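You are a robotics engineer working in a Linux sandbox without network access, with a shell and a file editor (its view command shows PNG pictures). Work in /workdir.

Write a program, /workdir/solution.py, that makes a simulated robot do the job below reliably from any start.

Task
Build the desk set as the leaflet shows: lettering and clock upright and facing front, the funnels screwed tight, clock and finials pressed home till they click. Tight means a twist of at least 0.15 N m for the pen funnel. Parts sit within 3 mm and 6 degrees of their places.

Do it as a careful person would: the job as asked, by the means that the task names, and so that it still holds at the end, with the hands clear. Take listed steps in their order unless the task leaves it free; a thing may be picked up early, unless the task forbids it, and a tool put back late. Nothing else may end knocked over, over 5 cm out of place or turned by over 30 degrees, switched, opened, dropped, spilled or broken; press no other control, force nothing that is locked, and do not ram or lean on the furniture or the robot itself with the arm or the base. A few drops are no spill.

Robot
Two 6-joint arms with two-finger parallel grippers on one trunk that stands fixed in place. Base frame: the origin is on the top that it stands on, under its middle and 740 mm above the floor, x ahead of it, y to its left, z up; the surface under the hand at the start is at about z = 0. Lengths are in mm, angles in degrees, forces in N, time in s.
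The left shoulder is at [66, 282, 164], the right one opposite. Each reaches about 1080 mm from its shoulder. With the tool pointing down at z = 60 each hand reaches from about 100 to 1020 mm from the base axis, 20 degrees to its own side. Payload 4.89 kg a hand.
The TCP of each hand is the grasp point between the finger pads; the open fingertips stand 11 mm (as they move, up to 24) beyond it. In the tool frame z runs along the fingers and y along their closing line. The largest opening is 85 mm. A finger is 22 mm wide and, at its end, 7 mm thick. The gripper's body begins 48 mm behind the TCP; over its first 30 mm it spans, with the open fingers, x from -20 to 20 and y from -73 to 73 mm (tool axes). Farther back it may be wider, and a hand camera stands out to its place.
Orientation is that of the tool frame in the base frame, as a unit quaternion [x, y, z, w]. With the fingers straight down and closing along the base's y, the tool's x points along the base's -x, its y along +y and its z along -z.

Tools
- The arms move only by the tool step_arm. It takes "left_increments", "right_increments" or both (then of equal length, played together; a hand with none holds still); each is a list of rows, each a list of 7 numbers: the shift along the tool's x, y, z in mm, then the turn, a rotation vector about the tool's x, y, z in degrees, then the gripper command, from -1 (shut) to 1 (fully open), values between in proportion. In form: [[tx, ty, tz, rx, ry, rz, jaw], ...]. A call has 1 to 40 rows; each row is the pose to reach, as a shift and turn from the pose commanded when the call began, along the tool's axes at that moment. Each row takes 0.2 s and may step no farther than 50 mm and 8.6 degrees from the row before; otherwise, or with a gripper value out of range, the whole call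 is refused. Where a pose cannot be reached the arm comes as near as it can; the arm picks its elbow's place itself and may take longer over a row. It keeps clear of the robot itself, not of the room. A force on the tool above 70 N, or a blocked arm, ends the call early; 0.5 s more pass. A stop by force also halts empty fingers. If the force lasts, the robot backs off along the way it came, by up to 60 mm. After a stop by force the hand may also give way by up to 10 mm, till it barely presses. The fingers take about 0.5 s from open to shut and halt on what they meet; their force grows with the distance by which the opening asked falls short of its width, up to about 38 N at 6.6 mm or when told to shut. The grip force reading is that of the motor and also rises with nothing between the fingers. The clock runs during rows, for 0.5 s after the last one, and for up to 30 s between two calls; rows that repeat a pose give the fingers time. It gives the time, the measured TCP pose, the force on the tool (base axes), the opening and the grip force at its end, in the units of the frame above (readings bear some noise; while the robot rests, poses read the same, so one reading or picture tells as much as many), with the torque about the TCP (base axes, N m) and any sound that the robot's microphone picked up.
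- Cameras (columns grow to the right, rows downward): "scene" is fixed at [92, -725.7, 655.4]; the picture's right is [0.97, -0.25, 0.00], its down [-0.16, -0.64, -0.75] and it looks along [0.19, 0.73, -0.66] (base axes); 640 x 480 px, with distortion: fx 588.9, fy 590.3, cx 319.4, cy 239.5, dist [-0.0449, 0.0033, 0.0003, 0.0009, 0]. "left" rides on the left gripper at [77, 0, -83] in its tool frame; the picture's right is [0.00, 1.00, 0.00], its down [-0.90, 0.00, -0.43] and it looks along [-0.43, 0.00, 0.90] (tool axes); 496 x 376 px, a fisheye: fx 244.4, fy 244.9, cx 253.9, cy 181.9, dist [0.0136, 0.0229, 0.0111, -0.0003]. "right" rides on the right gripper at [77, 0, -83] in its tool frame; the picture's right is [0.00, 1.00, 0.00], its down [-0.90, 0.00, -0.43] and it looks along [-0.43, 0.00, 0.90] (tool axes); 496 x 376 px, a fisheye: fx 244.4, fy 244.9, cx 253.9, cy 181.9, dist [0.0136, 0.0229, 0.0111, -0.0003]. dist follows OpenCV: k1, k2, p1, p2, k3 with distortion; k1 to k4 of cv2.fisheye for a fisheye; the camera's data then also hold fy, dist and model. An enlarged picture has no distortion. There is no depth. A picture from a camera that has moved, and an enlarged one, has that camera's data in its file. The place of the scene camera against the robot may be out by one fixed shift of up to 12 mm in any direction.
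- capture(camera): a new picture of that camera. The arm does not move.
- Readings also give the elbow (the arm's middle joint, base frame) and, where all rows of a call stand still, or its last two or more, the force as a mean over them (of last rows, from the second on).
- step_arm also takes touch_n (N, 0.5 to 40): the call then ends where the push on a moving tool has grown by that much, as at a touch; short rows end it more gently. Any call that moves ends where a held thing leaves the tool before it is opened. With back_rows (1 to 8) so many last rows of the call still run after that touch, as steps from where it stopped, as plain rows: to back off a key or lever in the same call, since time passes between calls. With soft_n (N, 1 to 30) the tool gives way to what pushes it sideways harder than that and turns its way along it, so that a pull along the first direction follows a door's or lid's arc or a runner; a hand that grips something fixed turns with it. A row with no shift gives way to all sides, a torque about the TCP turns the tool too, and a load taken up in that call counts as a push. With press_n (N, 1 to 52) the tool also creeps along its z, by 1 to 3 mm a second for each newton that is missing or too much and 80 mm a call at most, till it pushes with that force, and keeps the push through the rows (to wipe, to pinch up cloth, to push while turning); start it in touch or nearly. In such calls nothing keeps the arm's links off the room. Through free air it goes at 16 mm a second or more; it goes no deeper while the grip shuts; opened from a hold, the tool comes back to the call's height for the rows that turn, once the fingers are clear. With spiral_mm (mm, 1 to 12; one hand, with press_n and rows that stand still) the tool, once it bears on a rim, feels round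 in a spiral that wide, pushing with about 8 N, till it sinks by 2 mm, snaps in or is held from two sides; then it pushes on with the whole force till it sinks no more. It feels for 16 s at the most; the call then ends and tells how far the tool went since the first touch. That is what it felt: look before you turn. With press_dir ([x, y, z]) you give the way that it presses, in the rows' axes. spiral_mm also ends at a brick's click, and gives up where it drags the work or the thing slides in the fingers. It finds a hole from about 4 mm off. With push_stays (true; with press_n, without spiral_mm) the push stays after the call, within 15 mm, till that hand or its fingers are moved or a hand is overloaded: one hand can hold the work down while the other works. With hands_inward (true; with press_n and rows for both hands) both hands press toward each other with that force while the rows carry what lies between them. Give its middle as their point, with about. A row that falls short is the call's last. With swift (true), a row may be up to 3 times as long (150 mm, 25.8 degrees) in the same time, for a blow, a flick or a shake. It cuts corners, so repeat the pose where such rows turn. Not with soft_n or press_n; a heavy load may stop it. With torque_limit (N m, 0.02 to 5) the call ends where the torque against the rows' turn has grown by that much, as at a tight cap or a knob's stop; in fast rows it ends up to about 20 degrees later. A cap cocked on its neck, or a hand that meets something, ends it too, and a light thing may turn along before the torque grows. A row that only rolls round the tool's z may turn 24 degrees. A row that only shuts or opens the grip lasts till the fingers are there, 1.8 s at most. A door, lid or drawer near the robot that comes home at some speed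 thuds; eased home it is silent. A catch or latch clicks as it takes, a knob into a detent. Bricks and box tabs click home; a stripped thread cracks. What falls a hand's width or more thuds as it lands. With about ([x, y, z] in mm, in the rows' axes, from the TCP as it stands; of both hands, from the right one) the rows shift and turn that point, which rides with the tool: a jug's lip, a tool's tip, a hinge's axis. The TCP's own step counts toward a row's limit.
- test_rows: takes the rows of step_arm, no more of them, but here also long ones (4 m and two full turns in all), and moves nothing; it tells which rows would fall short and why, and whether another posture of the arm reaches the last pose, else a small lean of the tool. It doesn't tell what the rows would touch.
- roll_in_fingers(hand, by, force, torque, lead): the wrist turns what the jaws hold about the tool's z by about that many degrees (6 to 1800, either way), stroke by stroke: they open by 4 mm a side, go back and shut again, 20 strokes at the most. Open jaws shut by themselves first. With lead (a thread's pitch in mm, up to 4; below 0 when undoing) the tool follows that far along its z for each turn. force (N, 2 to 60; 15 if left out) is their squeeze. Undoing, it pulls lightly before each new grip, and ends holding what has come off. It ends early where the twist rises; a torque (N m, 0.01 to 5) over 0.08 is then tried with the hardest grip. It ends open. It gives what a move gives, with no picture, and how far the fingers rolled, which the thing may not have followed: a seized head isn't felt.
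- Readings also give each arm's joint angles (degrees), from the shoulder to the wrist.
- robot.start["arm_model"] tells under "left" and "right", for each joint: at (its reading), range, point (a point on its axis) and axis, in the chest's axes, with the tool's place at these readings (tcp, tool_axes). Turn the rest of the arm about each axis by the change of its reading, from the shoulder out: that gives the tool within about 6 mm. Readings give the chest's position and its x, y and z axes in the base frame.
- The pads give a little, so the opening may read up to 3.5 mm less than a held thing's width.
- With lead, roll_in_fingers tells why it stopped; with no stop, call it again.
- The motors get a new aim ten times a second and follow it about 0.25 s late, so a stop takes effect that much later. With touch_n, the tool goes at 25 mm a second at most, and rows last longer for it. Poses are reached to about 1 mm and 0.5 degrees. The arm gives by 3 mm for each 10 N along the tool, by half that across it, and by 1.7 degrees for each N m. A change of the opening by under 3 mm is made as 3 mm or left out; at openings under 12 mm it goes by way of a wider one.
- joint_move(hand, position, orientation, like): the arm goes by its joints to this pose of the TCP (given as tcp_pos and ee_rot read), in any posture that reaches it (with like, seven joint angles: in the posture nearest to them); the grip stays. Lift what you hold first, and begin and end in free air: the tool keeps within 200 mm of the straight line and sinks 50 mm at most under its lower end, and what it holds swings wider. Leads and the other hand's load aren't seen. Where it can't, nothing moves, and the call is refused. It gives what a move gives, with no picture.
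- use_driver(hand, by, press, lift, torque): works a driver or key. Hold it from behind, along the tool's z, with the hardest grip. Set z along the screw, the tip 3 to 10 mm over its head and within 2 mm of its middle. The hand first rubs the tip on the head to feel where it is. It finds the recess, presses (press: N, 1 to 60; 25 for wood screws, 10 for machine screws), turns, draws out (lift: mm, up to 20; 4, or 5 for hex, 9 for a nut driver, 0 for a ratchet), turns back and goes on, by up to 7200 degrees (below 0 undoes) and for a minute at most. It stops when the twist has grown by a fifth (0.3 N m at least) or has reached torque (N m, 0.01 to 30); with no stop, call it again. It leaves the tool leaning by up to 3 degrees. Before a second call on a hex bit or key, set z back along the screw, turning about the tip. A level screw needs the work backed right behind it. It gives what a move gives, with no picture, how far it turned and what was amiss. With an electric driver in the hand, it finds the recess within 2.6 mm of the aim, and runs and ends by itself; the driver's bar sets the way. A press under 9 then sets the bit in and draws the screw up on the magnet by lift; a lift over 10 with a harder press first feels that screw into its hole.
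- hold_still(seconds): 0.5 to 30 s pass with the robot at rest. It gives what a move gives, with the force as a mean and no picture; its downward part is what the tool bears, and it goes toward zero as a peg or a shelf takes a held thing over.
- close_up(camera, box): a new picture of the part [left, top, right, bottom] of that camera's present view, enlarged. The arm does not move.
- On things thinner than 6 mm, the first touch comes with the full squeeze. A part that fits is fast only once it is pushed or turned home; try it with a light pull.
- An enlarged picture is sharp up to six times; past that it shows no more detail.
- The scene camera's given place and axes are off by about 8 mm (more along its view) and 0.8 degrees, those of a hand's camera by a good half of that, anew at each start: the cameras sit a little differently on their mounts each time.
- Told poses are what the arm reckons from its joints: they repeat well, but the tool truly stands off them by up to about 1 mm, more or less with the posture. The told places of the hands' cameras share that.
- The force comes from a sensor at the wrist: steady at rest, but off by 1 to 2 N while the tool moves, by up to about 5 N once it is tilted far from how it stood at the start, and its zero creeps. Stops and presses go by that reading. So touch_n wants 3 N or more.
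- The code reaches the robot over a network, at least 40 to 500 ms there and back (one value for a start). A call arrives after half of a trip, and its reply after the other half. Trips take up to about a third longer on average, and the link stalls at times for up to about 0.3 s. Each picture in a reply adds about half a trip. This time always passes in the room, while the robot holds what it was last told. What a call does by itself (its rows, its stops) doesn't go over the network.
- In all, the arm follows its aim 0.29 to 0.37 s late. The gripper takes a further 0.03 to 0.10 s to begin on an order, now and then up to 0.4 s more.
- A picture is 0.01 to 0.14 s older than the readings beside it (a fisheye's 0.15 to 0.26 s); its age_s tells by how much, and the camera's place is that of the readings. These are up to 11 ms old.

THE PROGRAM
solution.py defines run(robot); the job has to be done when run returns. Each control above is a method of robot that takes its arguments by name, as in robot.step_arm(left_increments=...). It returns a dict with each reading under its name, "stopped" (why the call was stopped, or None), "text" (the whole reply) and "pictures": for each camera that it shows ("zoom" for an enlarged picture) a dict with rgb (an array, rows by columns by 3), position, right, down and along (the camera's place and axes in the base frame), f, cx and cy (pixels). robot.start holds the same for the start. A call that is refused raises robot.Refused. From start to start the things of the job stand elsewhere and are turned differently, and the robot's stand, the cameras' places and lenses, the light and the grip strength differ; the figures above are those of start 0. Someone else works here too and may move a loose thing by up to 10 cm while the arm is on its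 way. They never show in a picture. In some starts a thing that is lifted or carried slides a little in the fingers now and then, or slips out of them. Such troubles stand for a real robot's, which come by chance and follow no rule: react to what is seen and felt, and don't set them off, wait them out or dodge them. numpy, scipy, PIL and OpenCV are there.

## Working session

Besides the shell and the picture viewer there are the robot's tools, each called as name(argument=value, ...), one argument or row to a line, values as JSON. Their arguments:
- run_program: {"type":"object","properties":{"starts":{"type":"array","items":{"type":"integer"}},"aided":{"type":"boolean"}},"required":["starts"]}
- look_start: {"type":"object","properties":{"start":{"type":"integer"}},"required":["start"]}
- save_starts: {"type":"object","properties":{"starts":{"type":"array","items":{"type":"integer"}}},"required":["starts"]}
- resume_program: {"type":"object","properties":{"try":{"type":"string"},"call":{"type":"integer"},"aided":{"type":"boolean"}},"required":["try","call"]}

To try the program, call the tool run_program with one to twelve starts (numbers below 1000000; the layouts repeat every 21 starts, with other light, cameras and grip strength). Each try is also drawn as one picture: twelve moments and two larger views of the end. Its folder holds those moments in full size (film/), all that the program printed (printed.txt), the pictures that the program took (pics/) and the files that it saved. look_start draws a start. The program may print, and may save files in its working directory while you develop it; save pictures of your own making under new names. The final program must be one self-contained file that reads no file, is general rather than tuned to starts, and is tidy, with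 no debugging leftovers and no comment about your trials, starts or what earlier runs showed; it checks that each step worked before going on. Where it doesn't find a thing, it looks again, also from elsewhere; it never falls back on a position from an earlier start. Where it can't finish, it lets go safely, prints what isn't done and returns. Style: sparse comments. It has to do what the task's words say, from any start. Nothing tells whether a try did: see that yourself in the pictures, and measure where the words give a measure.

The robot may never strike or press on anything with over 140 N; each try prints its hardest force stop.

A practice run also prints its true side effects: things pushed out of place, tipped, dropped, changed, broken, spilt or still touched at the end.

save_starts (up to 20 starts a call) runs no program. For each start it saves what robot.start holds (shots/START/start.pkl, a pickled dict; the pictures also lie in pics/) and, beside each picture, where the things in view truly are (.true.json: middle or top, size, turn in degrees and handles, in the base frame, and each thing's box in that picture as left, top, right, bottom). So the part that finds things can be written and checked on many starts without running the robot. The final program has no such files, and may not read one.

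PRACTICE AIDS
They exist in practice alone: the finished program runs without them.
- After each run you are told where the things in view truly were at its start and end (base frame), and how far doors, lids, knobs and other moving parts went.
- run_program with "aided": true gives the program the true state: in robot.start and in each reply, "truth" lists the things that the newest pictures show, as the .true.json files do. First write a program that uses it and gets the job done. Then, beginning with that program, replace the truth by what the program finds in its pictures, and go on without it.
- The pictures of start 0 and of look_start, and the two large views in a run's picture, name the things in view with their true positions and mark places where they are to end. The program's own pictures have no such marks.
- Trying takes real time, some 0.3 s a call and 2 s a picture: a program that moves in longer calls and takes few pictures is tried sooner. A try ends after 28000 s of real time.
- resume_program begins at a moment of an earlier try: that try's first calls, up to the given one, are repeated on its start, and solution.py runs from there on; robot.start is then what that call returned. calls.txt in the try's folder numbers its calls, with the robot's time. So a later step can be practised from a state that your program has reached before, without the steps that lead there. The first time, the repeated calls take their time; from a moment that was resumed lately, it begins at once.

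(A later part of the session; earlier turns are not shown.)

```bash
cd /workdir; cat dev/p0_dbg.py dev/p1_core.py dev/p2_arm.py dev/p3_view.py
```

```text
import pickle, time, base64, types  # dbg
import numpy as np  # dbg
np.set_printoptions(precision=2, suppress=True, linewidth=200)  # dbg
SAVED, CLOCKS, CALLS, RESUME, TRUTH = {}, [], [0], None, {}  # dbg
STEPS, STOP, SKIP = [], None, ()  # dbg
def exit(): raise SystemExit  # dbg
import builtins, io  # dbg
LOG = io.StringIO()  # dbg
def log(*a): builtins.print('%4.0f' % CLOCKS[-1] if CLOCKS else '', *a, file=LOG if CALLS[0] else None)  # dbg
def print(*a): log(*a); CALLS[0] and builtins.print('%4.0f' % CLOCKS[-1] if CLOCKS else '', *a)  # dbg
def keep(v, name, things=()):  # dbg
    import cv2  # dbg
    SAVED['%03d %s' % (sum('tool' in d for d in SAVED.values()), name)] = dict(png=cv2.imencode('.png', v.rgb)[1], f=v.f, centre=v.centre, tool=v.tool, width=v.width, name=v.hand.name, lens=v.hand.lens, white=v.hand.white,  # dbg
        things=[(t.kind.name, t.pose_in(v).copy(), t.sunk, t.holder is v.hand) for t in things])  # dbg
class Counted:  # dbg
    def __init__(self, robot):  # dbg
        self.robot, self.Refused, self.start = robot, robot.Refused, dict(robot.start)  # dbg
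        if RESUME:  # dbg
            self.start.update(RESUME['start']); CALLS[0] = RESUME['call']  # dbg
    def __getattr__(self, name):  # dbg
        def call(**kw):  # dbg
            r = getattr(self.robot, name)(**kw); CALLS[0] += 1  # dbg
            if r.get('truth'): TRUTH['last'] = r['truth']  # dbg
            return r  # dbg
        return call  # dbg
def mark(cell, steps, name, **more):  # dbg
    ts = cell.things  # dbg
    at = lambda t: next((k for k, u in enumerate(ts) if u is t), None)  # dbg
    s = cell.robot.start  # dbg
    SAVED['ckpt %d %s' % (CALLS[0], name)] = dict(call=CALLS[0], more=more, fixed=list(cell.fixed), base=at(cell.base),  # dbg
        start=dict(arm_model=s['arm_model'], pictures={n: {**s['pictures'][n], 'rgb': s['pictures'][n]['rgb'] * 0} for n in ('left', 'right')}),  # dbg
        things=[(t.kind.name, t.T.copy(), t.sunk, at(t.seat), t.settled) for t in ts], steps=[(at(p.thing), 0) for p in steps],  # dbg
        hands=[(h.lens, h.white, list(h.mounts), h.asked, h.held and (at(h.held.thing), h.held.pose, h.held.width, h.held.point)) for h in cell.hands])  # dbg
    log('ckpt', CALLS[0], name)  # dbg
def restore(cell, steps):  # dbg
    R = RESUME  # dbg
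    kinds = {k.name: k for k in globals().values() if isinstance(k, Kind)}  # dbg
    ts = cell.things = [Thing(kinds[n], T, sunk) for n, T, sunk, _, _ in R['things']]  # dbg
    get = lambda k: None if k is None else ts[k]  # dbg
    for t, (*_, seat, settled) in zip(ts, R['things']): t.seat, t.settled, t.oriented, t.fitted = get(seat), settled, seat == R['base'], seat == R['base']  # dbg
    if len(R['steps']) < len(steps): steps.pop(1); steps[0].kind = CASED_CLOCK  # dbg
    for p, (k, done) in zip(steps, R['steps']): p.thing = get(k)  # dbg
    cell.base, cell.fixed = get(R['base']), R['fixed']  # dbg
    for h in cell.hands: h.calibrated = True  # dbg
    for h, (h.lens, h.white, h.mounts, h.asked, held) in zip(cell.hands, R['hands']):  # dbg
        if held: h.held = Load(ts[held[0]], *(tuple(held[1:]) + (ts[held[0]].kind.grips[0].point,))[:3]); ts[held[0]].holder = h; ts[held[0]].oriented = True  # dbg
    return R['more']  # dbg
def truths(*words):  # dbg
    for t in TRUTH.get('last', ()):  # dbg
        if any(w in t['name'] for w in words): log('    true', t['name'], t['centre'], 'yaw', t['yaw'], 'tilt', t['tilt'])  # dbg
def balk(hand, reply):  # dbg
    other = Hand(hand.robot, 'left' if hand.name == 'right' else 'right'); other.reply = reply  # dbg
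    a, b = arm_beads(hand, hand.q, hand.width), arm_beads(other, other.q, other.width)  # dbg
    d = np.linalg.norm(a[:, None, :3] - b[:, :3], axis=2) - a[:, 3:] - b[:, 3]  # dbg
    log('    balk', hand.name, hand.q.round(1).tolist(), other.q.round(1).tolist(), hand.width, other.width, 'gap %.1f' % d.min(), np.unravel_index(d.argmin(), d.shape), 'trunk %.1f' % block_gap(TRUNK, a[6:]))  # dbg
"""Builds the desk set in the leaflet's order with two arms, guided by the hand cameras."""
import itertools
import re
from collections import Counter
from copy import copy

import cv2
import numpy as np
from scipy.ndimage import minimum_filter1d
from scipy.optimize import least_squares
from scipy.spatial.transform import Rotation

X, Y, Z = np.eye(3)


class Trouble(Exception):
    """A step did not work; the caller may try it again."""


class Lost(Trouble):
    """A thing is not where it was seen."""


# ---------------------------------------------------------------- frames

def frame(p=(0, 0, 0), R=np.eye(3)):
    T = np.eye(4)
    T[:3, :3], T[:3, 3] = R, p
    return T


def shift(x=0.0, y=0.0, z=0.0):
    return frame((x, y, z))


def turn(axis, degrees):
    return frame(R=cv2.Rodrigues(np.asarray(axis, float) * np.radians(degrees))[0])


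def inv(T):
    return frame(-T[:3, :3].T @ T[:3, 3], T[:3, :3].T)


def apply(T, points):
    return np.asarray(points, float) @ T[:3, :3].T + T[:3, 3]


def unit(v):
    return v / (np.linalg.norm(v, axis=-1, keepdims=True) + 1e-12)


def rotvec(R):
    return np.degrees(Rotation.from_matrix(R[:3, :3]).as_rotvec())


def twist(v):
    """The frame with shift v[:3] and rotation vector v[3:] (degrees)."""
    return frame(v[:3], turn(v[3:], 1)[:3, :3])


def untwist(T):
    return np.r_[T[:3, 3], rotvec(T)]


def moved(T, v):
    return frame(T[:3, 3] + v, T[:3, :3])


def yaw_of(T):
    return np.degrees(np.arctan2(T[1, 0], T[0, 0]))


def angle_between(a, b):
    return np.degrees(np.arccos(np.clip(unit(a) @ unit(b), -1, 1)))


def wrap(degrees, period=360):
    return (degrees + period / 2) % period - period / 2


def heading(degrees):
    return np.array([np.cos(np.radians(degrees)), np.sin(np.radians(degrees)), 0])


def upright(p, yaw=0.0):
    return frame(p) @ turn(Z, yaw)


DOWN = turn(Y, 180)


def line(A, B, step=45.0, degrees=7.5):
    """Poses from A (left out) to B, no farther apart than the given steps."""
    v = untwist(inv(A) @ B)
    n = int(np.ceil(max(np.linalg.norm(v[:3]) / step, np.linalg.norm(v[3:]) / degrees, 1)))
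    return [A @ twist(v * k / n) for k in range(1, n + 1)]


# ---------------------------------------------------------------- arm model

OPEN, EMPTY = 85.0, 0.8
JOINT_RANGE = np.array([[-165, 165], [-90, 107], [12, 161], [-61, 268], [12, 165], [-172, 172]], float)
LENS = frame((76.7, 0, -82.9), np.c_[[0, 1, 0], [-0.9027, 0, -0.4302], [-0.4302, 0, 0.9027]])
LENS[:3, :3] = Rotation.from_matrix(LENS[:3, :3]).as_matrix()


def tip(width):
    """How far the fingertips stand beyond the TCP at this opening."""
    return np.sqrt(57.15 ** 2 - (width / 2 - 5.7) ** 2) - 32.7


def beads(a, b, radius, n):
    return np.c_[np.linspace(a, b, n), np.full(n, radius)]


def finger_beads(width):
    """Spheres that fill both fingers and their links, in the tool frame."""
    y, t = width / 2, tip(width)
    knuckle = np.array([0, y + 22.5 + 31 * (1 - width / OPEN) * (1 - 0.1 * width / OPEN) - 4, t - 95 + 6 * (1 - width / OPEN)])
    side = [beads((x, y + 3.6, t - 3.6), (x, y + 3.6, t - 35), 3.6, 8) for x in (-7.4, 0, 7.4)]
    side += [beads((x, y + 0.6, t - 0.6), (x, y + 4.4, t - 0.6), 0.6, 2) for x in (-10.5, 10.5)]
    side += [beads((0, y + 5.5, t - 12), (0, y + 6, t - 36), 5.5, 5)]
    for x in (-7, 7):
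        side += [beads((x, y + 8, t - 45), (x, y + 25, t - 50), 7.5, 3),
                 beads((x, y + 25, t - 50), knuckle + (x, 0, 0), 7.5, 6),
                 beads((x * 1.8, y + 6, t - 47), (x * 1.8, 13, -77), 7, 6)]
    side = np.vstack(side)
    return np.vstack([side, side * [1, -1, 1, 1]])


PALM = np.vstack([beads((0, 0, -66), (0, 0, -66), 20, 1), beads((0, -26, -84), (0, 26, -84), 22, 4),
                  beads((0, 0, -118), (0, 0, -150), 43, 3), beads((-41, 0, -90), (-41, 0, -108), 20, 2),
                  beads((82, -3, -96), (82, 3, -96), 22, 2), beads((45, 0, -118), (66, 0, -108), 13, 3)])


def link_beads():
    """Spheres round the arm as weights on its foot, elbow, wrist and four axes, with their radii."""
    foot, elbow, wrist, up, n, a, z = np.eye(7)
    w = wrist + 134 * n
    upper = [beads(foot - 160 * up, foot - 160 * up, 77, 1), beads(foot - 110 * up, foot + 10 * up, 62, 4),
             beads(foot + 50 * n, foot + 155 * n, 63, 4), beads(foot + 138 * n, elbow + 138 * n, 53, 12)]
    fore = [beads(elbow + 150 * n, elbow + 10 * n, 62, 4), beads(elbow + 7 * n, wrist + 7 * n, 44, 12)]
    hand = [beads(wrist - 10 * n, w, 45, 5), beads(w - 25 * a, w + 100 * a, 45, 5),
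            beads(w + 100 * a - 25 * z, w + 100 * a + 90 * z, 44, 5)]
    return np.vstack(upper + fore + hand)


LINKS = link_beads()
UPPER, FORE, WRIST = slice(0, 21), slice(21, 37), slice(37, 52)


def dot(a, b):
    return np.sum(a * b, axis=-1, keepdims=True)


def level_axes(q1):
    return (np.concatenate(v, -1) for v in ([np.cos(q1), np.sin(q1), 0 * q1], [-np.sin(q1), np.cos(q1), 0 * q1]))


class Arm:
    """Kinematics of one arm, for single poses or stacks; the left arm is the right one's mirror image."""

    def __init__(self, foot):
        self.foot = np.array([foot[0], -abs(foot[1]), 164.0])
        self.mirror = np.array([1, -np.sign(foot[1]), 1.0])

    def chain(self, q):
        q1, q2, q3, q4, q5, q6 = np.split(np.radians(q), 6, axis=-1)
        u, n = level_axes(q1)
        elbow = self.foot + 425 * (np.sin(q2) * u + np.cos(q2) * Z)
        wrist = elbow + 392 * (np.sin(q2 + q3) * u + np.cos(q2 + q3) * Z)
        pitch = q2 + q3 - q4
        a = np.cos(pitch) * u - np.sin(pitch) * Z
        z = -np.sin(q5) * (np.cos(pitch) * Z + np.sin(pitch) * u) + np.cos(q5) * n
        x = -a * np.cos(q6) - np.cross(z, a) * np.sin(q6)
        return np.stack([self.foot + 0 * n, elbow, wrist, Z + 0 * n, n, a, z, x], -2) * self.mirror

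    def pose(self, q):
        _, _, wrist, _, n, a, z, x = np.moveaxis(self.chain(q), -2, 0)
        T = np.zeros(x.shape[:-1] + (4, 4))
        T[..., :3, :], T[..., 3, 3] = np.stack([x, np.cross(z, x), z, wrist + 134 * n + 100 * a + 242 * z], -1), 1
        return T

    def joints(self, T):
        """The elbow-up joint angles for tool poses; NaN where they are out of range."""
        x, z = T[..., :3, 0] * self.mirror, T[..., :3, 2] * self.mirror
        w = T[..., :3, 3] * self.mirror - 242 * z - self.foot
        reach = np.maximum(np.hypot(w[..., :1], w[..., 1:2]), 135)
        q1 = np.arctan2(w[..., 1:2], w[..., :1]) - np.arcsin(134 / reach)
        u, n = level_axes(q1)
        a = unit(np.cross(z, n))
        r, h = dot(w - 100 * a, u), dot(w - 100 * a, Z)
        bend = np.clip((r * r + h * h - 425 ** 2 - 392 ** 2) / (2 * 425 * 392), -1, 1)
        q3 = np.arccos(bend)
        q2 = np.arctan2(r, h) - np.arctan2(392 * np.sin(q3), 425 + 392 * bend)
        q = np.degrees(np.concatenate([q1, q2, q3, q2 + q3 - np.arctan2(-dot(a, Z), dot(a, u)),
                                       np.arccos(np.clip(dot(z, n), -1, 1)),
                                       np.arctan2(-dot(x, np.cross(z, a)), -dot(x, a))], -1))
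        q[..., 0], q[..., 3] = wrap(q[..., 0]), wrap(q[..., 3] - 103) + 103
        fine = np.all((q >= JOINT_RANGE[:, 0]) & (q <= JOINT_RANGE[:, 1]), axis=-1, keepdims=True) & (reach > 150)
        return np.where(fine, q, np.nan)

    def links(self, q):
        return with_radii(LINKS[:, :7] @ self.chain(q)[..., :7, :], LINKS[:, 7])


def with_radii(centres, radii):
    return np.concatenate([centres, np.broadcast_to(radii[:, None], centres.shape[:-1] + (1,))], -1)


def carried(T, spheres):
    return with_radii(spheres[:, :3] @ np.swapaxes(T[..., :3, :3], -1, -2) + T[..., None, :3, 3], spheres[:, 3])


def gap_between(a, b):
    """The least distance between two sets of spheres, or between each pair of two stacks of sets."""
    p, q = a[..., :3], np.swapaxes(b[..., :3], -1, -2)
    d = np.sqrt(np.abs(dot(p, p) + np.sum(q * q, axis=-2, keepdims=True) - 2 * p @ q))
    return (d - a[..., 3:] - b[..., None, :, 3]).min((-1, -2))


def block(low, high, T=np.eye(4)):
    low, high = np.array(low, float), np.array(high, float)
    return T @ frame((low + high) / 2), (high - low) / 2


def rod(radius, low, high, x=0.0, y=0.0):
    return shift(x, y, (low + high) / 2), np.array([radius, (high - low) / 2])


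def block_gap(blocks, spheres, far=60.0):
    """The least distance, up to far, from blocks and rods to a set of spheres or to each set of a stack."""
    flat = spheres.reshape(-1, 4)
    centres, least = np.ascontiguousarray(flat[:, :3].T), np.full(len(flat), far)
    low, high = (flat[:, :3] - flat[:, 3:]).min(0) - far, (flat[:, :3] + flat[:, 3:]).max(0) + far
    for T, half in blocks:
        extent = np.abs(T[:3, :3]) @ half[[0, -2, -1]]
        if np.all((T[:3, 3] + extent > low) & (T[:3, 3] - extent < high)):
            d = np.abs(T[:3, :3].T @ (centres - T[:3, 3:]))
            d = (d if len(half) == 3 else np.array([np.hypot(d[0], d[1]), d[2]])) - half[:, None]
            distance = np.sqrt((np.maximum(d, 0) ** 2).sum(0)) + np.minimum(d.max(0), 0)
            least = np.minimum(least, distance - flat[:, 3])
    return least.reshape(spheres.shape[:-1]).min(-1)


TRUNK = [block((-50, -50, 0), (50, 50, 92)), block((-130, -28, 85), (68, 28, 114)),
         block((-26, -26, 0), (26, 26, 1100), shift(z=100) @ turn(Y, -15))]
TABLE = block((-2000, -2000, -500), (2000, 2000, 0))


class Hand:
    """One arm's controls and readings."""

    def __init__(self, robot, name):
        self.robot, self.name = robot, name
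        self.arm = Arm(robot.start['arm_model'][name]['point'][0])
        self.optics = robot.start['pictures'][name]
        self.reply, self.sounds = robot.start, ''
        self.lens, self.calibrated, self.mounts, self.white = LENS.copy(), False, [], None
        self.asked, self.held, self.refused = OPEN, None, []

    def read(self, what):
        return np.array(self.reply[f'{self.name}_{what}'], float)

    @property
    def T(self):
        return frame(self.read('tcp_pos'), Rotation.from_quat(self.read('ee_rot')).as_matrix())

    @property
    def width(self):
        return float(self.read('gripper_width'))

    @property
    def q(self):
        return np.delete(self.read('joint angles'), 2)

    def rows(self, poses, width):
        jaw, here = float(np.clip(width / 42.5 - 1, -1, 1)), inv(self.T)
        return {f'{self.name}_increments': [[*map(float, untwist(here @ P)), jaw] for P in poses]}

    def note(self, reply):
        self.reply = reply
        CLOCKS.append(reply['t'])  # dbg
        for k in set(reply) - set(self.robot.start) - {'stopped'}:  # dbg
            if not any(w in k for w in ('joints allow', 'mean force', 'stopped in row')): log('    reply', k, str(reply[k])[:150])  # dbg
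        if any('out of reach' in k for k in reply): balk(self, reply)  # dbg
        self.sounds += ' '.join(str(v) for k, v in reply.items() if 'sound' in k or 'hear' in k)
        return reply['stopped'] or next((k for k in reply if 'out of reach' in k), None)

    def balks(self, reply, poses):
        """Whether the reply tells of a pose that the arm can't take; its posture is avoided from then on."""
        words = next((v for k, v in reply.items() if 'out of reach' in k or 'fall short' in k), None)
        if words:
            q = self.arm.joints(poses[int(re.search(r'\d+', words)[0]) - 1])
            self.refused += [q] * bool(np.isfinite(q).all())
            log('    balks', self.name, q.round(1).tolist(), words[:90])  # dbg
        return bool(words)

    def reaches(self, *poses):
        poses = [P for A, B in zip([self.T, *poses], poses) for P in line(A, B, 15.0)]
        return not self.balks(self.robot.test_rows(**self.rows(poses, self.asked)), poses)

    def play(self, poses, width=None, **options):
        """Runs through the poses; returns why it stopped early, or None."""
        self.asked = self.asked if width is None else width
        poses = poses if options else poses + poses[-1:] * 2
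        while poses:
            poses = [P for A, B in zip([self.T, *poses], poses) for P in line(A, B, 48.0, 7.6)]
            n, here = 1, inv(self.T)
            while n < min(40, len(poses)) and np.linalg.norm(rotvec(here @ poses[n])) < 95:
                n += 1
            why = self.note(self.robot.step_arm(**self.rows(poses[:n], self.asked), **options))
            if self.held and (self.width < EMPTY or 'left the tool' in (why or '')):
                raise Trouble(f'the {self.held.thing.kind.name} slipped')
            if self.balks(self.reply, poses) or why:
                return why
            poses = poses[n:]
        return None

    def move(self, goal, width=None, step=44.0, **options):
        return self.play(line(self.T, goal, step), width, **options)

    def jaws(self, width):
        self.play([self.T], width)
        return self.width


# ---------------------------------------------------------------- pictures

PLAIN, GOLD, WOOD, RED, GREEN, DARK, PALE, SLATE = range(8)


def ramp(value, low, high):
    return np.clip((value - low) / (high - low), 0, 1)


def table_colour(views):
    """The colour of the bare table, which fills most of these views."""
    pixels = np.vstack([v.rgb[::6, ::6].reshape(-1, 3) for v in views]).astype(float) + 1
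    light = pixels.sum(1)
    pixels = pixels[light > np.percentile(light, 45)]
    return np.median(pixels / pixels[:, 1:2], axis=0) * np.median(pixels[:, 1])


class View:
    """An enlarged, undistorted picture with the pose of the tool that took it."""

    def __init__(self, picture, hand):
        self.rgb, self.f = picture['rgb'], picture['f']
        self.centre = np.array([picture['cx'], picture['cy']])
        axes = Rotation.from_matrix(np.c_[picture['right'], picture['down'], picture['along']]).as_matrix()
        told = frame(picture['position'], axes)
        hand.mounts.append(untwist(inv(hand.T @ LENS) @ told))
        self.tool = told @ inv(LENS @ twist(np.mean(hand.mounts[:18], axis=0)))
        self.hand, self.width = hand, hand.width
        self.masks = {}

    @property
    def camera(self):
        return self.tool @ self.hand.lens

    def project(self, points, camera=None):
        c = apply(inv(self.camera if camera is None else camera), points)
        return self.centre + self.f * c[..., :2] / np.maximum(c[..., 2:], 1.0)

    def rays(self, uv):
        d = (np.asarray(uv, float) - self.centre) / self.f
        return unit(np.concatenate([d, np.ones(d.shape[:-1] + (1,))], -1) @ self.camera[:3, :3].T)

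    def on_level(self, uv, z):
        d, o = self.rays(uv), self.camera[:3, 3]
        return o + d * (z - o[2]) / np.minimum(d[..., 2:], -1e-3)

    def scale(self, point):
        """Pixels to the millimetre at this point."""
        return self.f / max(apply(inv(self.camera), point)[2], 20)

    def shows(self, point, margin=0):
        uv = self.project(point)
        return np.all((uv > margin) & (uv < np.array(self.rgb.shape[1::-1]) - margin))

    @property
    def balanced(self):
        if 'rgb' not in self.masks:
            self.masks['rgb'] = cv2.GaussianBlur(self.rgb / self.hand.white, (0, 0), 0.8).astype(np.float32)
        return self.masks['rgb']

    def mask(self, colour):
        """How much each pixel looks like this colour, from 0 to 255."""
        if colour not in self.masks:
            r, g, b = np.moveaxis(self.balanced + 0.05, 2, 0)
            warm, yellow, light = np.log(r / g), np.log(g / b), np.maximum(r, g) - 0.05
            gold = ramp(yellow - 1.3 * np.maximum(np.abs(warm - 0.07) - 0.07, 0), 0.07, 0.22)
            soft = {GOLD: gold,
                    WOOD: ramp(warm, 0.06, 0.17) * ramp(yellow, 0.01, 0.08) * (1 - gold),
                    RED: ramp(warm - yellow, 0.3, 0.65),
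                    GREEN: ramp(-warm, 0.08, 0.24) * ramp(yellow, -0.02, 0.06),
                    DARK: ramp(-np.log(light + 0.02), 0.95, 1.35) * ramp(np.abs(warm), 0.3, 0.15),
                    PALE: ramp(np.minimum(g, b), 0.55, 0.95) * ramp(yellow, 0.3, 0.15),
                    SLATE: ramp(-yellow, 0.025, 0.065) * ramp(light, 0.95, 0.75) * ramp(np.abs(warm), 0.2, 0.12)}
            self.masks.update({k: np.uint8(255 * m) for k, m in soft.items()})
        return self.masks[colour]

    @property
    def fingers(self):
        if 'fingers' not in self.masks:
            self.masks['fingers'] = cover = np.zeros(self.rgb.shape[:2], np.uint8)
            spheres = carried(self.tool, finger_beads(self.width))
            for uv, bead in zip(self.project(spheres[:, :3]), spheres):
                cv2.circle(cover, np.int32(uv).tolist(), int((bead[3] + 1.2) * self.scale(bead[:3])), 1, -1)
        return self.masks['fingers']


def snap(hand, points=None, box=None):
    """Takes a close-up that holds all the points, or the given box of the hand camera's picture."""
    optics = hand.optics
    rows, columns = optics['rgb'].shape[:2]
    if box is None:
        c = apply(inv(hand.T @ hand.lens), points)
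        angle = np.arctan2(np.hypot(c[:, 0], c[:, 1]), c[:, 2])
        angle = angle * (1 + sum(k * angle ** (2 * i + 2) for i, k in enumerate(optics['dist'])))
        uv = [optics['cx'], optics['cy']] + optics['f'] * angle[:, None] * unit(c[:, :2])
        half = min(max(np.ptp(uv, axis=0).max() / 2, 36), rows / 2 - 1)
        middle = np.clip((uv.min(0) + uv.max(0)) / 2, half, [columns - 1 - half, rows - 1 - half])
        box = np.r_[middle - half, middle + half]
    picture = hand.robot.close_up(camera=hand.name, box=[int(v) for v in box])['pictures']['zoom']
    return View(picture, hand)
```

```bash
cd /workdir; cat dev/p4_kinds.py dev/p4_sight.py
```

```text
# ---------------------------------------------------------------- the things
# A part's origin is the middle of its foot, z is up and -y is its front. The clock's z points out of its dial.

class Piece:
    """A convex part of a thing, or with a face a flat patch. Higher layers are drawn later; marks tell twin poses apart."""

    def __init__(self, colour, points, layer=0, face=None, trust=1.0, against=None, mark=False):
        self.colour, self.points, self.layer, self.face = colour, np.array(points, float), layer, face
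        self.middle, self.trust, self.against, self.mark = self.points.mean(0), trust, against, mark


def lathe(*profile, sides=40):
    rim = np.array([heading(a) for a in np.arange(sides) * 360 / sides])
    return np.vstack([r * rim + z * Z for r, z in profile])


def ball(radius, z):
    return lathe(*[(radius * np.cos(a), z + radius * np.sin(a)) for a in np.linspace(-1.5, 1.5, 17)], sides=28)


def cuboid(low, high):
    return np.unique(np.array(list(itertools.product(*zip(low, high))), float), axis=0)


def plate(x, y, z, half_x, half_y):
    return cuboid((x - half_x, y - half_y, z), (x + half_x, y + half_y, z))


class Grip:
    """The tool's pose in a part's frame: the fingers close across the point, and their tips stand beyond it."""

    def __init__(self, point, width, beyond, roll, tilt=0, aside=0.0, cost=0.0):
        self.tool = frame(point) @ turn(Z, roll) @ turn(Y, tilt) @ DOWN @ shift(aside, 0, beyond - tip(width))
        self.point, self.width, self.cost = np.array(point, float), width, cost


def corner_grip(z, width, roll, tilt, cost=0.0):
    """A slanting grip whose pads reach down the part's axis to this height with a corner."""
    return Grip(z * Z, width, 0, roll, tilt, 11 * np.sign(tilt), cost)


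def placed(T, grips):
    for grip in grips:
        grip.tool, grip.point = T @ grip.tool, apply(T, grip.point)
    return grips


def upended(height, grips):
    return placed(shift(z=height) @ turn(Y, 180), grips)


def slantwise(width, heights, depths, rolls=(0, 180, 10, 190, -10, 170), cost=0.0):
    """Grips that suit a part both lying and standing: the pads' corners reach so deep past its axis when it lies."""
    return [Grip(z * Z - np.sign(tilt) * depth * heading(roll), width, 0, roll, tilt, -11 * np.sign(tilt),
                 cost + abs(z - heights[0]) / 3 + 2 * (depths[0] - depth) + abs(wrap(roll, 90)))
            for z in heights for depth in depths for roll in rolls for tilt in (35, 45, 55, -35, -45)]


def crosswise(width, heights, depths, rolls=(0, 180, 10, 190, -10, 170)):
    """Grips that carry a lying part as it lies."""
    return [Grip((0, 0, z), width, beyond, roll, side * tilt,
                 cost=abs(z - heights[0]) / 2 + 2 * (depths[0] - beyond) + abs(wrap(roll, 90)) / 2 + abs(tilt - 90) / 4)
            for z in heights for beyond in depths for roll in rolls for side in (1, -1) for tilt in (90, 70, 110, 130)]


def leaning(z, width, tilts):
    """Grips on a standing round part that has no room straight above it."""
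    return [corner_grip(z, width, roll, tilt, abs(tilt) / 5) for roll in range(0, 360, 20) for tilt in tilts]


def face_down(height, width):
    """Grips on a disc that lies on its face: slanting ones turn it over, straight ones carry it as it lies."""
    return upended(height, leaning(0.9, width, (60, 53, -42)) + [Grip((0, 0, 5), width, 4, roll) for roll in range(0, 360, 30)])


def endwise(middle, length, depths):
    """Grips on both ends of a lying part."""
    return placed(shift(z=middle) @ turn(Y, 90),
                  [corner_grip(-depth, length, roll, tilt, 15 - depth + abs(tilt) / 5)
                   for depth in depths for roll in (90, 270) for tilt in (0, 20, -20, 35, -35, 50, -50)])


class Kind:
    """What a thing looks like, the room it takes, how it may rest, and how it is held to fit it or to turn it.

    release is how much wider the fingers open to leave it in its place.
    """

    def __init__(self, name, colours, pieces, blocks=None, ups=(Z,), twins=(), grips=(), turning=(), release=9, fixture=False):
        self.name, self.colours, self.pieces, self.release, self.fixture = name, colours, pieces, release, fixture
        self.points = np.vstack([p.points for p in pieces])
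        self.low, self.high = self.points.min(0), self.points.max(0)
        self.middle, self.radius = (self.low + self.high) / 2, np.linalg.norm(self.high - self.low) / 2
        self.blocks = blocks or [block(self.low, self.high)]
        self.round = len(self.blocks[0][1]) == 2
        self.rests = [self.resting(unit(np.array(up, float))) for up in ups]
        self.twins = [frame(self.middle) @ R @ frame(-self.middle) for R in (np.eye(4), *twins)]
        self.grips, self.turning = list(grips), list(turning)
        grid = [np.linspace(a + 2, b - 2, int((b - a) / 14) + 2) for a, b in zip(self.low, self.high)]
        self.beads = np.array([(*p, 2.0) for p in itertools.product(*grid)])

    def resting(self, up):
        """The pose on the level z = 0 with this direction of the part upward and its middle over the origin."""
        R = turn(unit(np.cross(up, Z)) if abs(up[2]) < 0.999 else Y, angle_between(up, Z))
        return moved(R, np.r_[-apply(R, self.middle)[:2], -apply(R, self.points)[:, 2].min()])


class Thing:
    def __init__(self, kind, T, sunk=-50.0, seat=None):
        self.kind, self.T, self.sunk, self.seat = kind, T, sunk, seat
        self.holder, self.settled, self.oriented, self.fitted, self.laid = None, False, False, False, []

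    @property
    def pieces(self):
        return [piece for piece in self.kind.pieces if self.oriented or not piece.mark]

    @property
    def middle(self):
        return apply(self.T, self.kind.middle)

    @property
    def pivot(self):
        """The point about which the part may lean: between the pads, or in the hole that it stands in."""
        if self.holder:
            return self.holder.held.point
        depth = self.sunk - self.T[2, 3]
        return Z * depth / 2 if depth > 0 else self.kind.middle

    def pose_in(self, view):
        return view.tool @ self.holder.held.pose if self.holder is view.hand else self.T

    def middle_in(self, view):
        return apply(self.pose_in(view), self.kind.middle)

    def blocks(self):
        return [(self.T @ T, half) for T, half in self.kind.blocks]


def socket(x, y, half_x, half_y):
    return [Piece(GOLD, plate(x, y, TOP, half_x + 1.15, half_y + 1.15), 1, Z),
            Piece(PLAIN, plate(x, y, TOP, half_x, half_y), 2, Z, against=GOLD)]


def slab(half_x, half_y, top):
    return [Piece(SLATE, cuboid((-half_x, -half_y, 0), (half_x, half_y, top)), trust=0.5),
            Piece(SLATE, plate(0, 0, top, half_x, half_y), 1, Z)]


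TOP, STUD_TOP = 22.0, 39.0
CASE_AT, PILLARS_AT, STUDS_AT = (0, 26), [(-46, -34), (46, -34)], [(-88, 18), (88, 18)]
RACK_TOP, BOARD_TOP = 36.0, 12.0
ANY_ROLL, SQUARE = range(0, 360, 15), range(0, 360, 90)
HALF_TURNS = [turn(axis, 180) for axis in (X, Y, Z)]

FRAMES = socket(*CASE_AT, 29.4, 12.4) + socket(*PILLARS_AT[0], 8.17, 8.17) + socket(*PILLARS_AT[1], 8.17, 8.17)
SOCKETS = Kind('sockets', [GOLD], FRAMES)
BASE = Kind('base', [GREEN],
            [Piece(GREEN, cuboid((-120, -58, 0), (120, 58, TOP)), trust=0.3), *FRAMES,
             *[Piece(PLAIN, lathe((3, TOP), (3, 37.8), (1.8, STUD_TOP)) + (*at, 0), 3, against=GREEN) for at in STUDS_AT]],
            [block((-120, -58, 0), (120, 58, TOP)), *[rod(3, TOP, STUD_TOP, *at) for at in STUDS_AT]], fixture=True)
SOCKET_WIDTH = 41
SOCKET_GRIPS = [Grip((*CASE_AT, TOP), SOCKET_WIDTH, 7, roll) for roll in (90, 270)]
RACK = Kind('rack', [SLATE], slab(55, 100, RACK_TOP), fixture=True)
BOARD = Kind('board', [SLATE], slab(55, 100, BOARD_TOP),
             [block((-55, -100, 0), (55, 100, BOARD_TOP)),
              *[rod(2.5, 0, top, x, y) for x in (-28, 28) for y, top in ((-70, 17), (0, 20), (70, 22))]], fixture=True)
NEXT_DOOR = Kind("neighbour's work", [SLATE], slab(105, 50, 37),
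                 [block((-120, -58, 0), (120, 70, 38)), block((-110, -38, 0), (110, 70, 120)), block((-130, 55, 0), (200, 600, 170)),
                  block((-25, -45, 0), (310, 600, 12), shift(150) @ turn(Y, -60)), block((230, -45, 0), (400, 600, 200))],
                 fixture=True)
LEAFLET = Kind('leaflet', [GREEN],
               [Piece(GREEN, apply(shift(y=-96.5) @ turn(X, 60), cuboid((58.5, 15.3, 0), (196.7, 81.9, 0))))],
               [block((-213, 0, -12), (213, 310, 3), shift(y=-96.5) @ turn(X, 60)),
                block((-213, -35, 0), (213, 100, 105)), block((-213, 20, 0), (213, 100, 205))], fixture=True)

RECESS = shift(0, -11, 60) @ turn(X, 90)
CASE = Kind('clock case', [WOOD],
            [Piece(WOOD, cuboid((-28, -11, 0), (28, 11, 88))),
             Piece(WOOD, apply(RECESS, lathe((19.6, 0))), 1, -Y, mark=True)],
            ups=(-Y, Z, X), twins=HALF_TURNS,
            grips=[Grip((0, 0, 66), 56, 6, roll) for roll in (90, 270)],
            turning=slantwise(56, (56,), (9.8,), (90, 270)) + upended(88, slantwise(56, (56,), (9.8,), (90, 270)))
            + crosswise(56, (44, 28, 60), (7,), (90, 270)) + slantwise(22, (56,), (21,), (0, 180)))
CLOCK = Kind('clock', [GOLD, PALE, DARK],
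             [Piece(DARK, lathe((17.5, 0), (18.5, 1), (18.5, 7.5)), trust=0.3),
              Piece(GOLD, lathe((22.5, 7.5), (22.5, 14.8), (21, 17))),
              Piece(PALE, lathe((19, 17)), 1, Z, against=GOLD),
              Piece(RED, [(0, 9.9, 17), (-3, 17.1, 17), (3, 17.1, 17)], 2, Z, trust=2, mark=True)],
             [rod(22.5, 0, 17)], ups=(Z, -Z), release=21,
             grips=[corner_grip(8.8, 45, 90 + roll, tilt, abs(tilt - 50) / 5 + abs(roll) / 4)
                    for roll in (0, 22, -22, 45, -45, 58, -58) for tilt in (35, 42, 50, 57, 63)],
             turning=[Grip((0, 0, 12), 45, 8, roll) for roll in ANY_ROLL] + leaning(2, 45, (20, -20, 35)) + face_down(17, 45))
CLOCK_IN_CASE = shift(0, -3.5, 60) @ turn(X, 90)
CASED_CLOCK = Kind('cased clock', [WOOD, PALE],
                   [CASE.pieces[0], *[Piece(p.colour, apply(CLOCK_IN_CASE, p.points), p.layer, -Y if p.layer else None, against=p.against)
                                      for p in CLOCK.pieces[1:]]],
                   CASE.blocks + [(CLOCK_IN_CASE @ T, half) for T, half in CLOCK.blocks], ups=(-Y, Z, X), grips=CASE.grips,
                   turning=[grip for grip in CASE.turning if grip.width > 45])
PILLAR = Kind('pillar', [GOLD],
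              [Piece(GOLD, cuboid((-6.9, -6.9, 0), (6.9, 6.9, 52))),
               Piece(GOLD, plate(4.95, 0, 52, 1.95, 1.38), 1, Z, mark=True),
               Piece(GOLD, cuboid((6.9, -1.38, 17), (6.9, 1.38, 52)), 1, X, trust=0.5, mark=True),
               Piece(GOLD, lathe((2.8, 52), (2.8, 56.2), (1.55, 58)), 2)],
              [block((-7, -7, 0), (7, 7, 52)), rod(2.8, 52, 58)],
              ups=(Z, X), twins=[turn(Z, a) for a in (90, 180, 270)],
              grips=[Grip((0, 0, 42), 14, 10, roll, cost=2 * (roll % 180 > 0)) for roll in SQUARE],
              turning=slantwise(14, (36,), (6,), SQUARE) + crosswise(14, (27, 14, 40), (5,), SQUARE))
SIGN = Kind('sign', [DARK],
            [Piece(PLAIN, cuboid((-42.5, -1, 0), (42.5, 1, 34))),
             Piece(DARK, cuboid((-42.5, -1, 0), (42.5, -1, 34)), 1, -Y),
             Piece(PLAIN, plate(0, 0, 34, 42.5, 1), 2, Z)],
            ups=(-Y,), twins=[turn(Z, 180)],
            grips=[Grip((0, 0, 29), 2, 6, roll) for roll in (0, 180)], release=4)
FINIAL = Kind('finial', [GOLD],
              [Piece(GOLD, lathe((8, 0), (8, 8.85), (3.6, 11.3))), Piece(GOLD, ball(7.45, 17.4))],
              [rod(8, 0, 25)], ups=(Z, (1, 0, -0.05)),
              grips=[Grip((0, 0, 6), 16, 4, roll) for roll in ANY_ROLL],
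              turning=slantwise(16, (16.5, 19), (6.6, 5)) + crosswise(16, (11, 3, 20), (5.5, 2.5))
              + endwise(12.4, 25, (6, 3)) + leaning(1, 16, (20, -20, 35)))
ROSETTE = Kind('rosette', [GOLD],
               [Piece(GOLD, lathe((16, 0), (16, 6), (10, 8), (3.5, 9))), Piece(GOLD, lathe((3.46, 9)), 1, Z, trust=0.5)],
               [rod(16, 0, 9)], ups=(Z, (0.67, 0, 0.74)),
               grips=[Grip((0, 0, 4), 32, 3, roll) for roll in ANY_ROLL],
               turning=leaning(0.7, 32, (15, -15, 30, -30, 42, -42)) + face_down(9, 32))
FUNNEL = Kind('funnel', [DARK, GOLD],
              [Piece(DARK, lathe((9.1, 0), (11.6, 55.2))), Piece(GOLD, lathe((12.25, 55.2), (12.25, 60))),
               Piece(DARK, lathe((10.55, 60)), 1, Z, against=GOLD)],
              [rod(12, 0, 60)], ups=(Z, (1, 0, 0.045), (1, 0, 0.3), (1, 0, -0.2)),
              grips=[Grip((0, 0, 50), 24, 12, roll) for roll in ANY_ROLL],
              turning=slantwise(22, (44, 54, 32), (9, 5.5)) + crosswise(22, (36, 48, 22, 12), (7, 3.5))
              + endwise(30, 60, (7.5, 3)) + leaning(37, 24, (20, -20, 35)))
PEN = Kind('pen', [RED],
           [Piece(GOLD, lathe((0.6, 0), (4.4, 14))), Piece(RED, lathe((4.4, 14), (5.2, 30), (5.2, 68))),
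            Piece(GOLD, lathe((5.7, 68), (5.7, 72.5))), Piece(RED, lathe((5.2, 72.5), (2.7, 148), (1.2, 150)))],
           [rod(5.7, 0, 150)], ups=((1, 0, 0.0),),
           grips=[Grip((0, 0, 112), 8, 12, roll) for roll in ANY_ROLL] + slantwise(10, (96,), (4.2,), (0, 180), 20),
           turning=crosswise(11, (70, 45, 95), (4,)))


# ---------------------------------------------------------------- fitting outlines

HIDDEN, OWN = 255, 16


def sketch(view, camera, T, pieces, sunk):
    """The pieces' outlines in a view, in drawing order, as (piece, corners in the room, corners in the picture)."""
    eye, drawn = apply(inv(T), camera[:3, 3]), []
    for piece in sorted(pieces, key=lambda p: (p.layer, -np.linalg.norm(p.middle - eye))):
        if piece.face is not None and unit(eye - piece.middle) @ piece.face < 0.04:
            continue
        points = apply(T, piece.points)
        if points[:, 2].max() > sunk:
            points[:, 2] = np.maximum(points[:, 2], sunk)
            uv = np.clip(view.project(points, camera), -6000, 6000)
            hull = cv2.convexHull(np.float32(uv), returnPoints=False)[:, 0]
            drawn.append((piece, points[hull], uv[hull]))
    return drawn


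def paint(canvas, uv, value, origin=0):
    cv2.fillConvexPoly(canvas, np.int32(np.round((uv - origin) * 8)), int(value), cv2.LINE_8, 3)


def backdrop(view, thing, others):
    """The colours of other things behind this one, and where something stands before it."""
    behind = np.zeros(view.rgb.shape[:2], np.uint8)
    between = thing and thing.holder is view.hand and thing.kind is not SIGN
    before = np.zeros_like(behind) if between else view.fingers.copy()
    eye = view.camera[:3, 3]
    depth = np.linalg.norm(thing.middle - eye) if thing and not thing.kind.fixture else np.inf
    for other in others:
        if other is not thing and not other.kind.fixture and view.shows(other.middle_in(view), -300):
            nearer = np.linalg.norm(other.middle_in(view) - eye) < depth
            for piece, _, uv in sketch(view, view.camera, other.pose_in(view), other.pieces, other.sunk):
                paint(*((before, uv, 1) if nearer else (behind, uv, piece.colour)))
    return behind, cv2.dilate(before, np.ones((5, 5), np.uint8))


def outline(view, camera, T, thing, scene):
    """Points on each piece's visible edges: in the room, in the picture, their normals, and if the colour ends there."""
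    drawn = sketch(view, camera, T, thing.pieces, thing.sunk)
    canvas, colours = scene[0].copy(), np.arange(256)
    for k, (piece, _, uv) in enumerate(drawn):
        paint(canvas, uv, OWN + k)
        colours[OWN + k] = piece.colour
    canvas[scene[1] > 0] = HIDDEN
    canvas = np.pad(canvas[4:-4, 4:-4], 4, constant_values=HIDDEN)
    found = []
    for k, (piece, points, uv) in enumerate(drawn):
        sides = np.roll(uv, -1, 0) - uv
        ends = np.r_[0, np.cumsum(np.linalg.norm(sides, axis=1))]
        if ends[-1] < 12:
            continue
        count = int(np.clip(ends[-1] / 6, 16, 240))
        along = (np.arange(count) + 0.5) * ends[-1] / count
        side = np.searchsorted(ends, along) - 1
        share = ((along - ends[side]) / np.diff(ends)[side])[:, None]
        P = points[side] + share * (np.roll(points, -1, 0) - points)[side]
        at, normal = view.project(P, camera), unit(sides[side][:, ::-1] * [1, -1])
        normal *= np.sign(dot(normal, at - uv.mean(0)))
        inner, outer = (canvas[tuple(np.clip(np.round(at + s * normal).astype(int), 0, len(canvas) - 1).T[::-1])]
                        for s in (-1.4, 1.8))
        border = colours[outer] != piece.colour
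        keep = (inner == OWN + k) & (outer < OWN + k) & (P[:, 2] > thing.sunk + 0.3)
        keep &= border | (piece.colour == PLAIN) | (piece.face is not None)
        if keep.any():
            found.append((piece, P[keep], at[keep], normal[keep], border[keep]))
    return found


def find_edges(view, piece, at, normal, border, reach):
    """For each point, the way in pixels to the edge along its normal, and how surely it is that edge."""
    half = int(np.ceil(reach)) + 4
    steps = np.arange(-half, half + 1.0)
    u, v = np.float32(at.T[:, :, None] + normal.T[:, :, None] * steps)
    colour = cv2.remap(view.balanced, u, v, cv2.INTER_LINEAR, borderMode=cv2.BORDER_REPLICATE)
    slope = np.linalg.norm(colour[:, 4:-2] - colour[:, 2:-4], axis=2)
    sure = ramp(slope, 0.015, 0.06)
    if piece.colour != PLAIN or piece.against:
        like = cv2.remap(view.mask(piece.against or piece.colour), u, v, cv2.INTER_LINEAR, borderMode=cv2.BORDER_REPLICATE)
        like = like / (-255 if piece.against else 255)
        drop = np.maximum(like[:, :-6] - like[:, 6:], like[:, 1:-5] - like[:, 5:-1])
        sure = sure * np.where(border[:, None] | bool(piece.against), np.clip(2 * drop + 0.1, 0.02, 1), 1)
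    score = np.sqrt(slope) * sure * np.exp(-0.7 * (steps[3:-3] / max(reach, 2)) ** 2)
    rows, best = np.arange(len(at)), np.clip(score.argmax(1), 1, score.shape[1] - 2)
    for _ in range(2):
        best = np.clip(best + np.argmax([slope[rows, best + d] for d in (-1, 0, 1)], 0) - 1, 1, score.shape[1] - 2)
    a, b, c = (slope[rows, best + d] for d in (-1, 0, 1))
    return steps[3 + best] + np.clip(0.5 * (c - a) / np.maximum(2 * b - a - c, 1e-6), -1, 1), sure[rows, best]


def fit(thing, views, spread, others=(), reaches=(5, 3, 1.5, 0.8, 0.6), axes=np.eye(3), loose=0.25):
    """The pose that lays the thing's edges on those in the views, and the share of edges that were found.

    spread tells how far the pose may be from the thing's present one (three shifts and three turns about the axes).
    loose is how far each view but the last may be off. In each view the outline may also be a little fat or lean.
    """
    T, centre = thing.T.copy(), thing.pivot
    scenes = [backdrop(v, thing, others) for v in views]
    both = np.kron(np.eye(2), axes)
    give = np.array([[loose, loose, 0.12]] * (len(views) - 1) + [[0.05, 0.05, 0.12]])
    prior = np.diag(np.r_[np.zeros(6), give.ravel() ** -2.0])
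    prior[:6, :6] = both @ np.diag(np.array(spread, float) ** -2) @ both.T
    slips, shares = np.zeros((len(views), 3)), []
    for reach in reaches:
        middle = apply(T, centre)
        H, shares = prior.copy(), []
        g = -prior @ np.r_[middle - apply(thing.T, centre), rotvec(T @ inv(thing.T)), slips.ravel()]
        for k, view in enumerate(views):
            across = np.linalg.svd(unit(middle - view.camera[:3, 3])[None])[2][1:]
            camera, scale = moved(view.camera, -slips[k, :2] @ across), view.scale(middle)
            rows = []
            for piece, P, at, normal, border in outline(view, camera, T, thing, scenes[k]):
                way, sure = find_edges(view, piece, at, normal, border, max(reach * scale, 2))
                m = np.c_[normal, -dot(normal, at - view.centre) / view.f] @ camera[:3, :3].T
                fat = np.full(len(P), 1.0 if piece.face is None else 0.0)
                error = way * apply(inv(camera), P)[:, 2] / view.f - fat * slips[k, 2]
                rows.append(np.c_[m, np.radians(np.cross(P - middle, m)), m @ across.T, fat, error, sure, 0 * fat + piece.trust])
            if not rows:
                continue
            rows = np.vstack(rows)
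            J, (error, sure, trust) = rows[:, :9], rows[:, 9:].T
            noise = 0.07 + 0.35 / scale
            weight = trust * sure / (1 + (error / max(0.45 * reach, 2 * noise)) ** 2) * min(1, 25 / len(rows)) / noise ** 2
            own = np.r_[0:6, 6 + 3 * k:9 + 3 * k]
            H[np.ix_(own, own)] += J.T @ (J * weight[:, None])
            g[own] += J.T @ (weight * error)
            shares.append(np.average((sure > 0.35) * (np.abs(error) < 0.2 + 1.3 / scale), weights=trust) * min(1, len(rows) / 12))
        step = np.linalg.solve(H, g)
        T = frame(middle + step[:3]) @ turn(step[3:6], 1) @ frame(-middle) @ T
        slips += step[6:].reshape(-1, 3)
    return T, float(np.mean(sorted(shares)[len(shares) // 3:])) if shares else 0.0


def stencil(view, thing, T, scene=None):
    """Weights that pick out the thing's main colour at this pose: their corner, the weights, and the colours drawn."""
    drawn = sketch(view, view.camera, T, thing.pieces, thing.sunk)
    corners = np.vstack([uv for _, _, uv in drawn])
    rim = int(np.clip(2.0 * view.scale(T[:3, 3]), 2, 8))
    low = np.clip(corners.min(0) - rim - 2, 0, len(view.rgb)).astype(int)
    high = np.clip(corners.max(0) + rim + 3, 0, len(view.rgb)).astype(int)
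    if np.prod(high - low) < 0.6 * np.prod(np.ptp(corners, axis=0)) + 20:
        return None
    window = np.s_[low[1]:high[1], low[0]:high[0]]
    canvas = np.zeros(high[::-1] - low[::-1], np.uint8) if scene is None else scene[0][window].copy()
    for piece, _, uv in drawn:
        paint(canvas, uv, OWN + piece.colour, low)
    key = thing.kind.colours[0]
    whole = np.count_nonzero(canvas == OWN + key)
    if scene is not None:
        canvas[scene[1][window] > 0] = HIDDEN
    inside = canvas == OWN + key
    if np.count_nonzero(inside) < max(0.4 * whole, 8):
        return None
    border = cv2.dilate(np.uint8(inside), np.ones((2 * rim + 1,) * 2, np.uint8)).astype(bool)
    border &= (canvas % OWN != key) & (canvas != HIDDEN) & (canvas != OWN + PLAIN)
    return window, np.float32(inside / inside.sum() - border / max(border.sum(), 1)) / 255, canvas


def cover(view, thing, T, scene=None):
    """How well the thing's colours at this pose fill their places in the view and end there; None if it is out of sight."""
    found = stencil(view, thing, T, scene)
    if found is None:
        return None
    window, weights, canvas = found
    key, *others = thing.kind.colours
    score = float(np.sum(view.mask(key)[window] * weights))
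    second = max(others, key=lambda colour: np.sum(canvas == OWN + colour), default=None)
    if second and np.any(canvas == OWN + second):
        score *= 0.3 + 0.7 * ramp(view.mask(second)[window][canvas == OWN + second].mean(), 30, 170)
    return score


def sampled(layer, view, T, points):
    """A layer of the view at rows of points on a part."""
    return cv2.remap(layer, np.float32(view.project(apply(T, points))), None, cv2.INTER_LINEAR)


def mark_seen(kind, T, view):
    """How much the view speaks for (above zero) or against the part's mark being where this pose puts it."""
    light = np.log(0.1 + view.balanced[..., 1])
    if kind is PILLAR:
        inside, outside = sampled(light, view, T, [[(r, side * y, 52) for r in np.linspace(3.8, 6.2, 6) for side in (1, -1)]
                                                   for y in (0.85, 1.95)])
        return 3 * abs(np.mean(outside - inside))
    facing = ramp(-unit(apply(inv(T), view.camera[:3, 3]) - kind.middle)[1], 0.15, 0.35)
    if kind is CASE:
        spokes = [[r * heading(a) for r in np.linspace(16, 23, 15)] for a in ANY_ROLL]
        seen = np.median(np.ptp(sampled(light, view, T @ RECESS, spokes), axis=1)) / 0.22
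    else:
        letters = [[(x, -1, z) for x in np.linspace(-30, 30, 90)] for z in np.linspace(14, 22, 8)]
        seen = sampled(view.mask(GOLD), view, T, letters).mean() / 20
    return 1.5 * facing * min(seen - 1, 1)


def calibrate(hand, base, views):
    """Finds where the hand's camera truly sits from its views of the base's sockets; returns the base's pose."""
    def found(view, x, y):
        marks = Thing(SOCKETS, base.T @ shift(x, y))
        marks.T = fit(marks, [view], (9, 9, 7, 0.3, 0.3, 2), reaches=(10, 8, 5, 3, 1.5))[0]
        return fit(marks, [view], (5, 5, 5, 2, 2, 2), reaches=(1.5, 1, 0.6, 0.6))

    corners, seen = np.vstack([p.points for p in FRAMES[::2]]), []
    for view in views:
        T, share = max((found(view, *at) for at in itertools.product((0, -9, 9), repeat=2)), key=lambda f: f[1])
        if share > 0.6:
            seen.append((view, view.project(apply(T, corners))))
    if len(seen) < 4:
        raise Trouble(f'the {hand.name} camera does not see the sockets well enough')
    spread = np.r_[50, 50, 0.7, 0.15, 0.15, 10, 4, 4, 7, 0.5, 0.5, 0.5, np.tile([0.15, 0.15, 0.15, 0.06, 0.06, 0.06], len(seen))]
    level = upright(base.T[:3, 3] * [1, 1, 0], yaw_of(base.T))

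    def errors(x):
        points, lens = apply(level @ twist(x[:6]), corners), LENS @ twist(x[6:12])
        return np.concatenate([x / spread] + [(v.project(points, v.tool @ twist(off) @ lens) - uv).ravel() / 0.12
                                              for (v, uv), off in zip(seen, x[12:].reshape(-1, 6))])

    x = least_squares(errors, np.zeros(len(spread)), max_nfev=12).x
    hand.lens = LENS @ twist(x[6:12])
    return level @ twist(x[:6])
```

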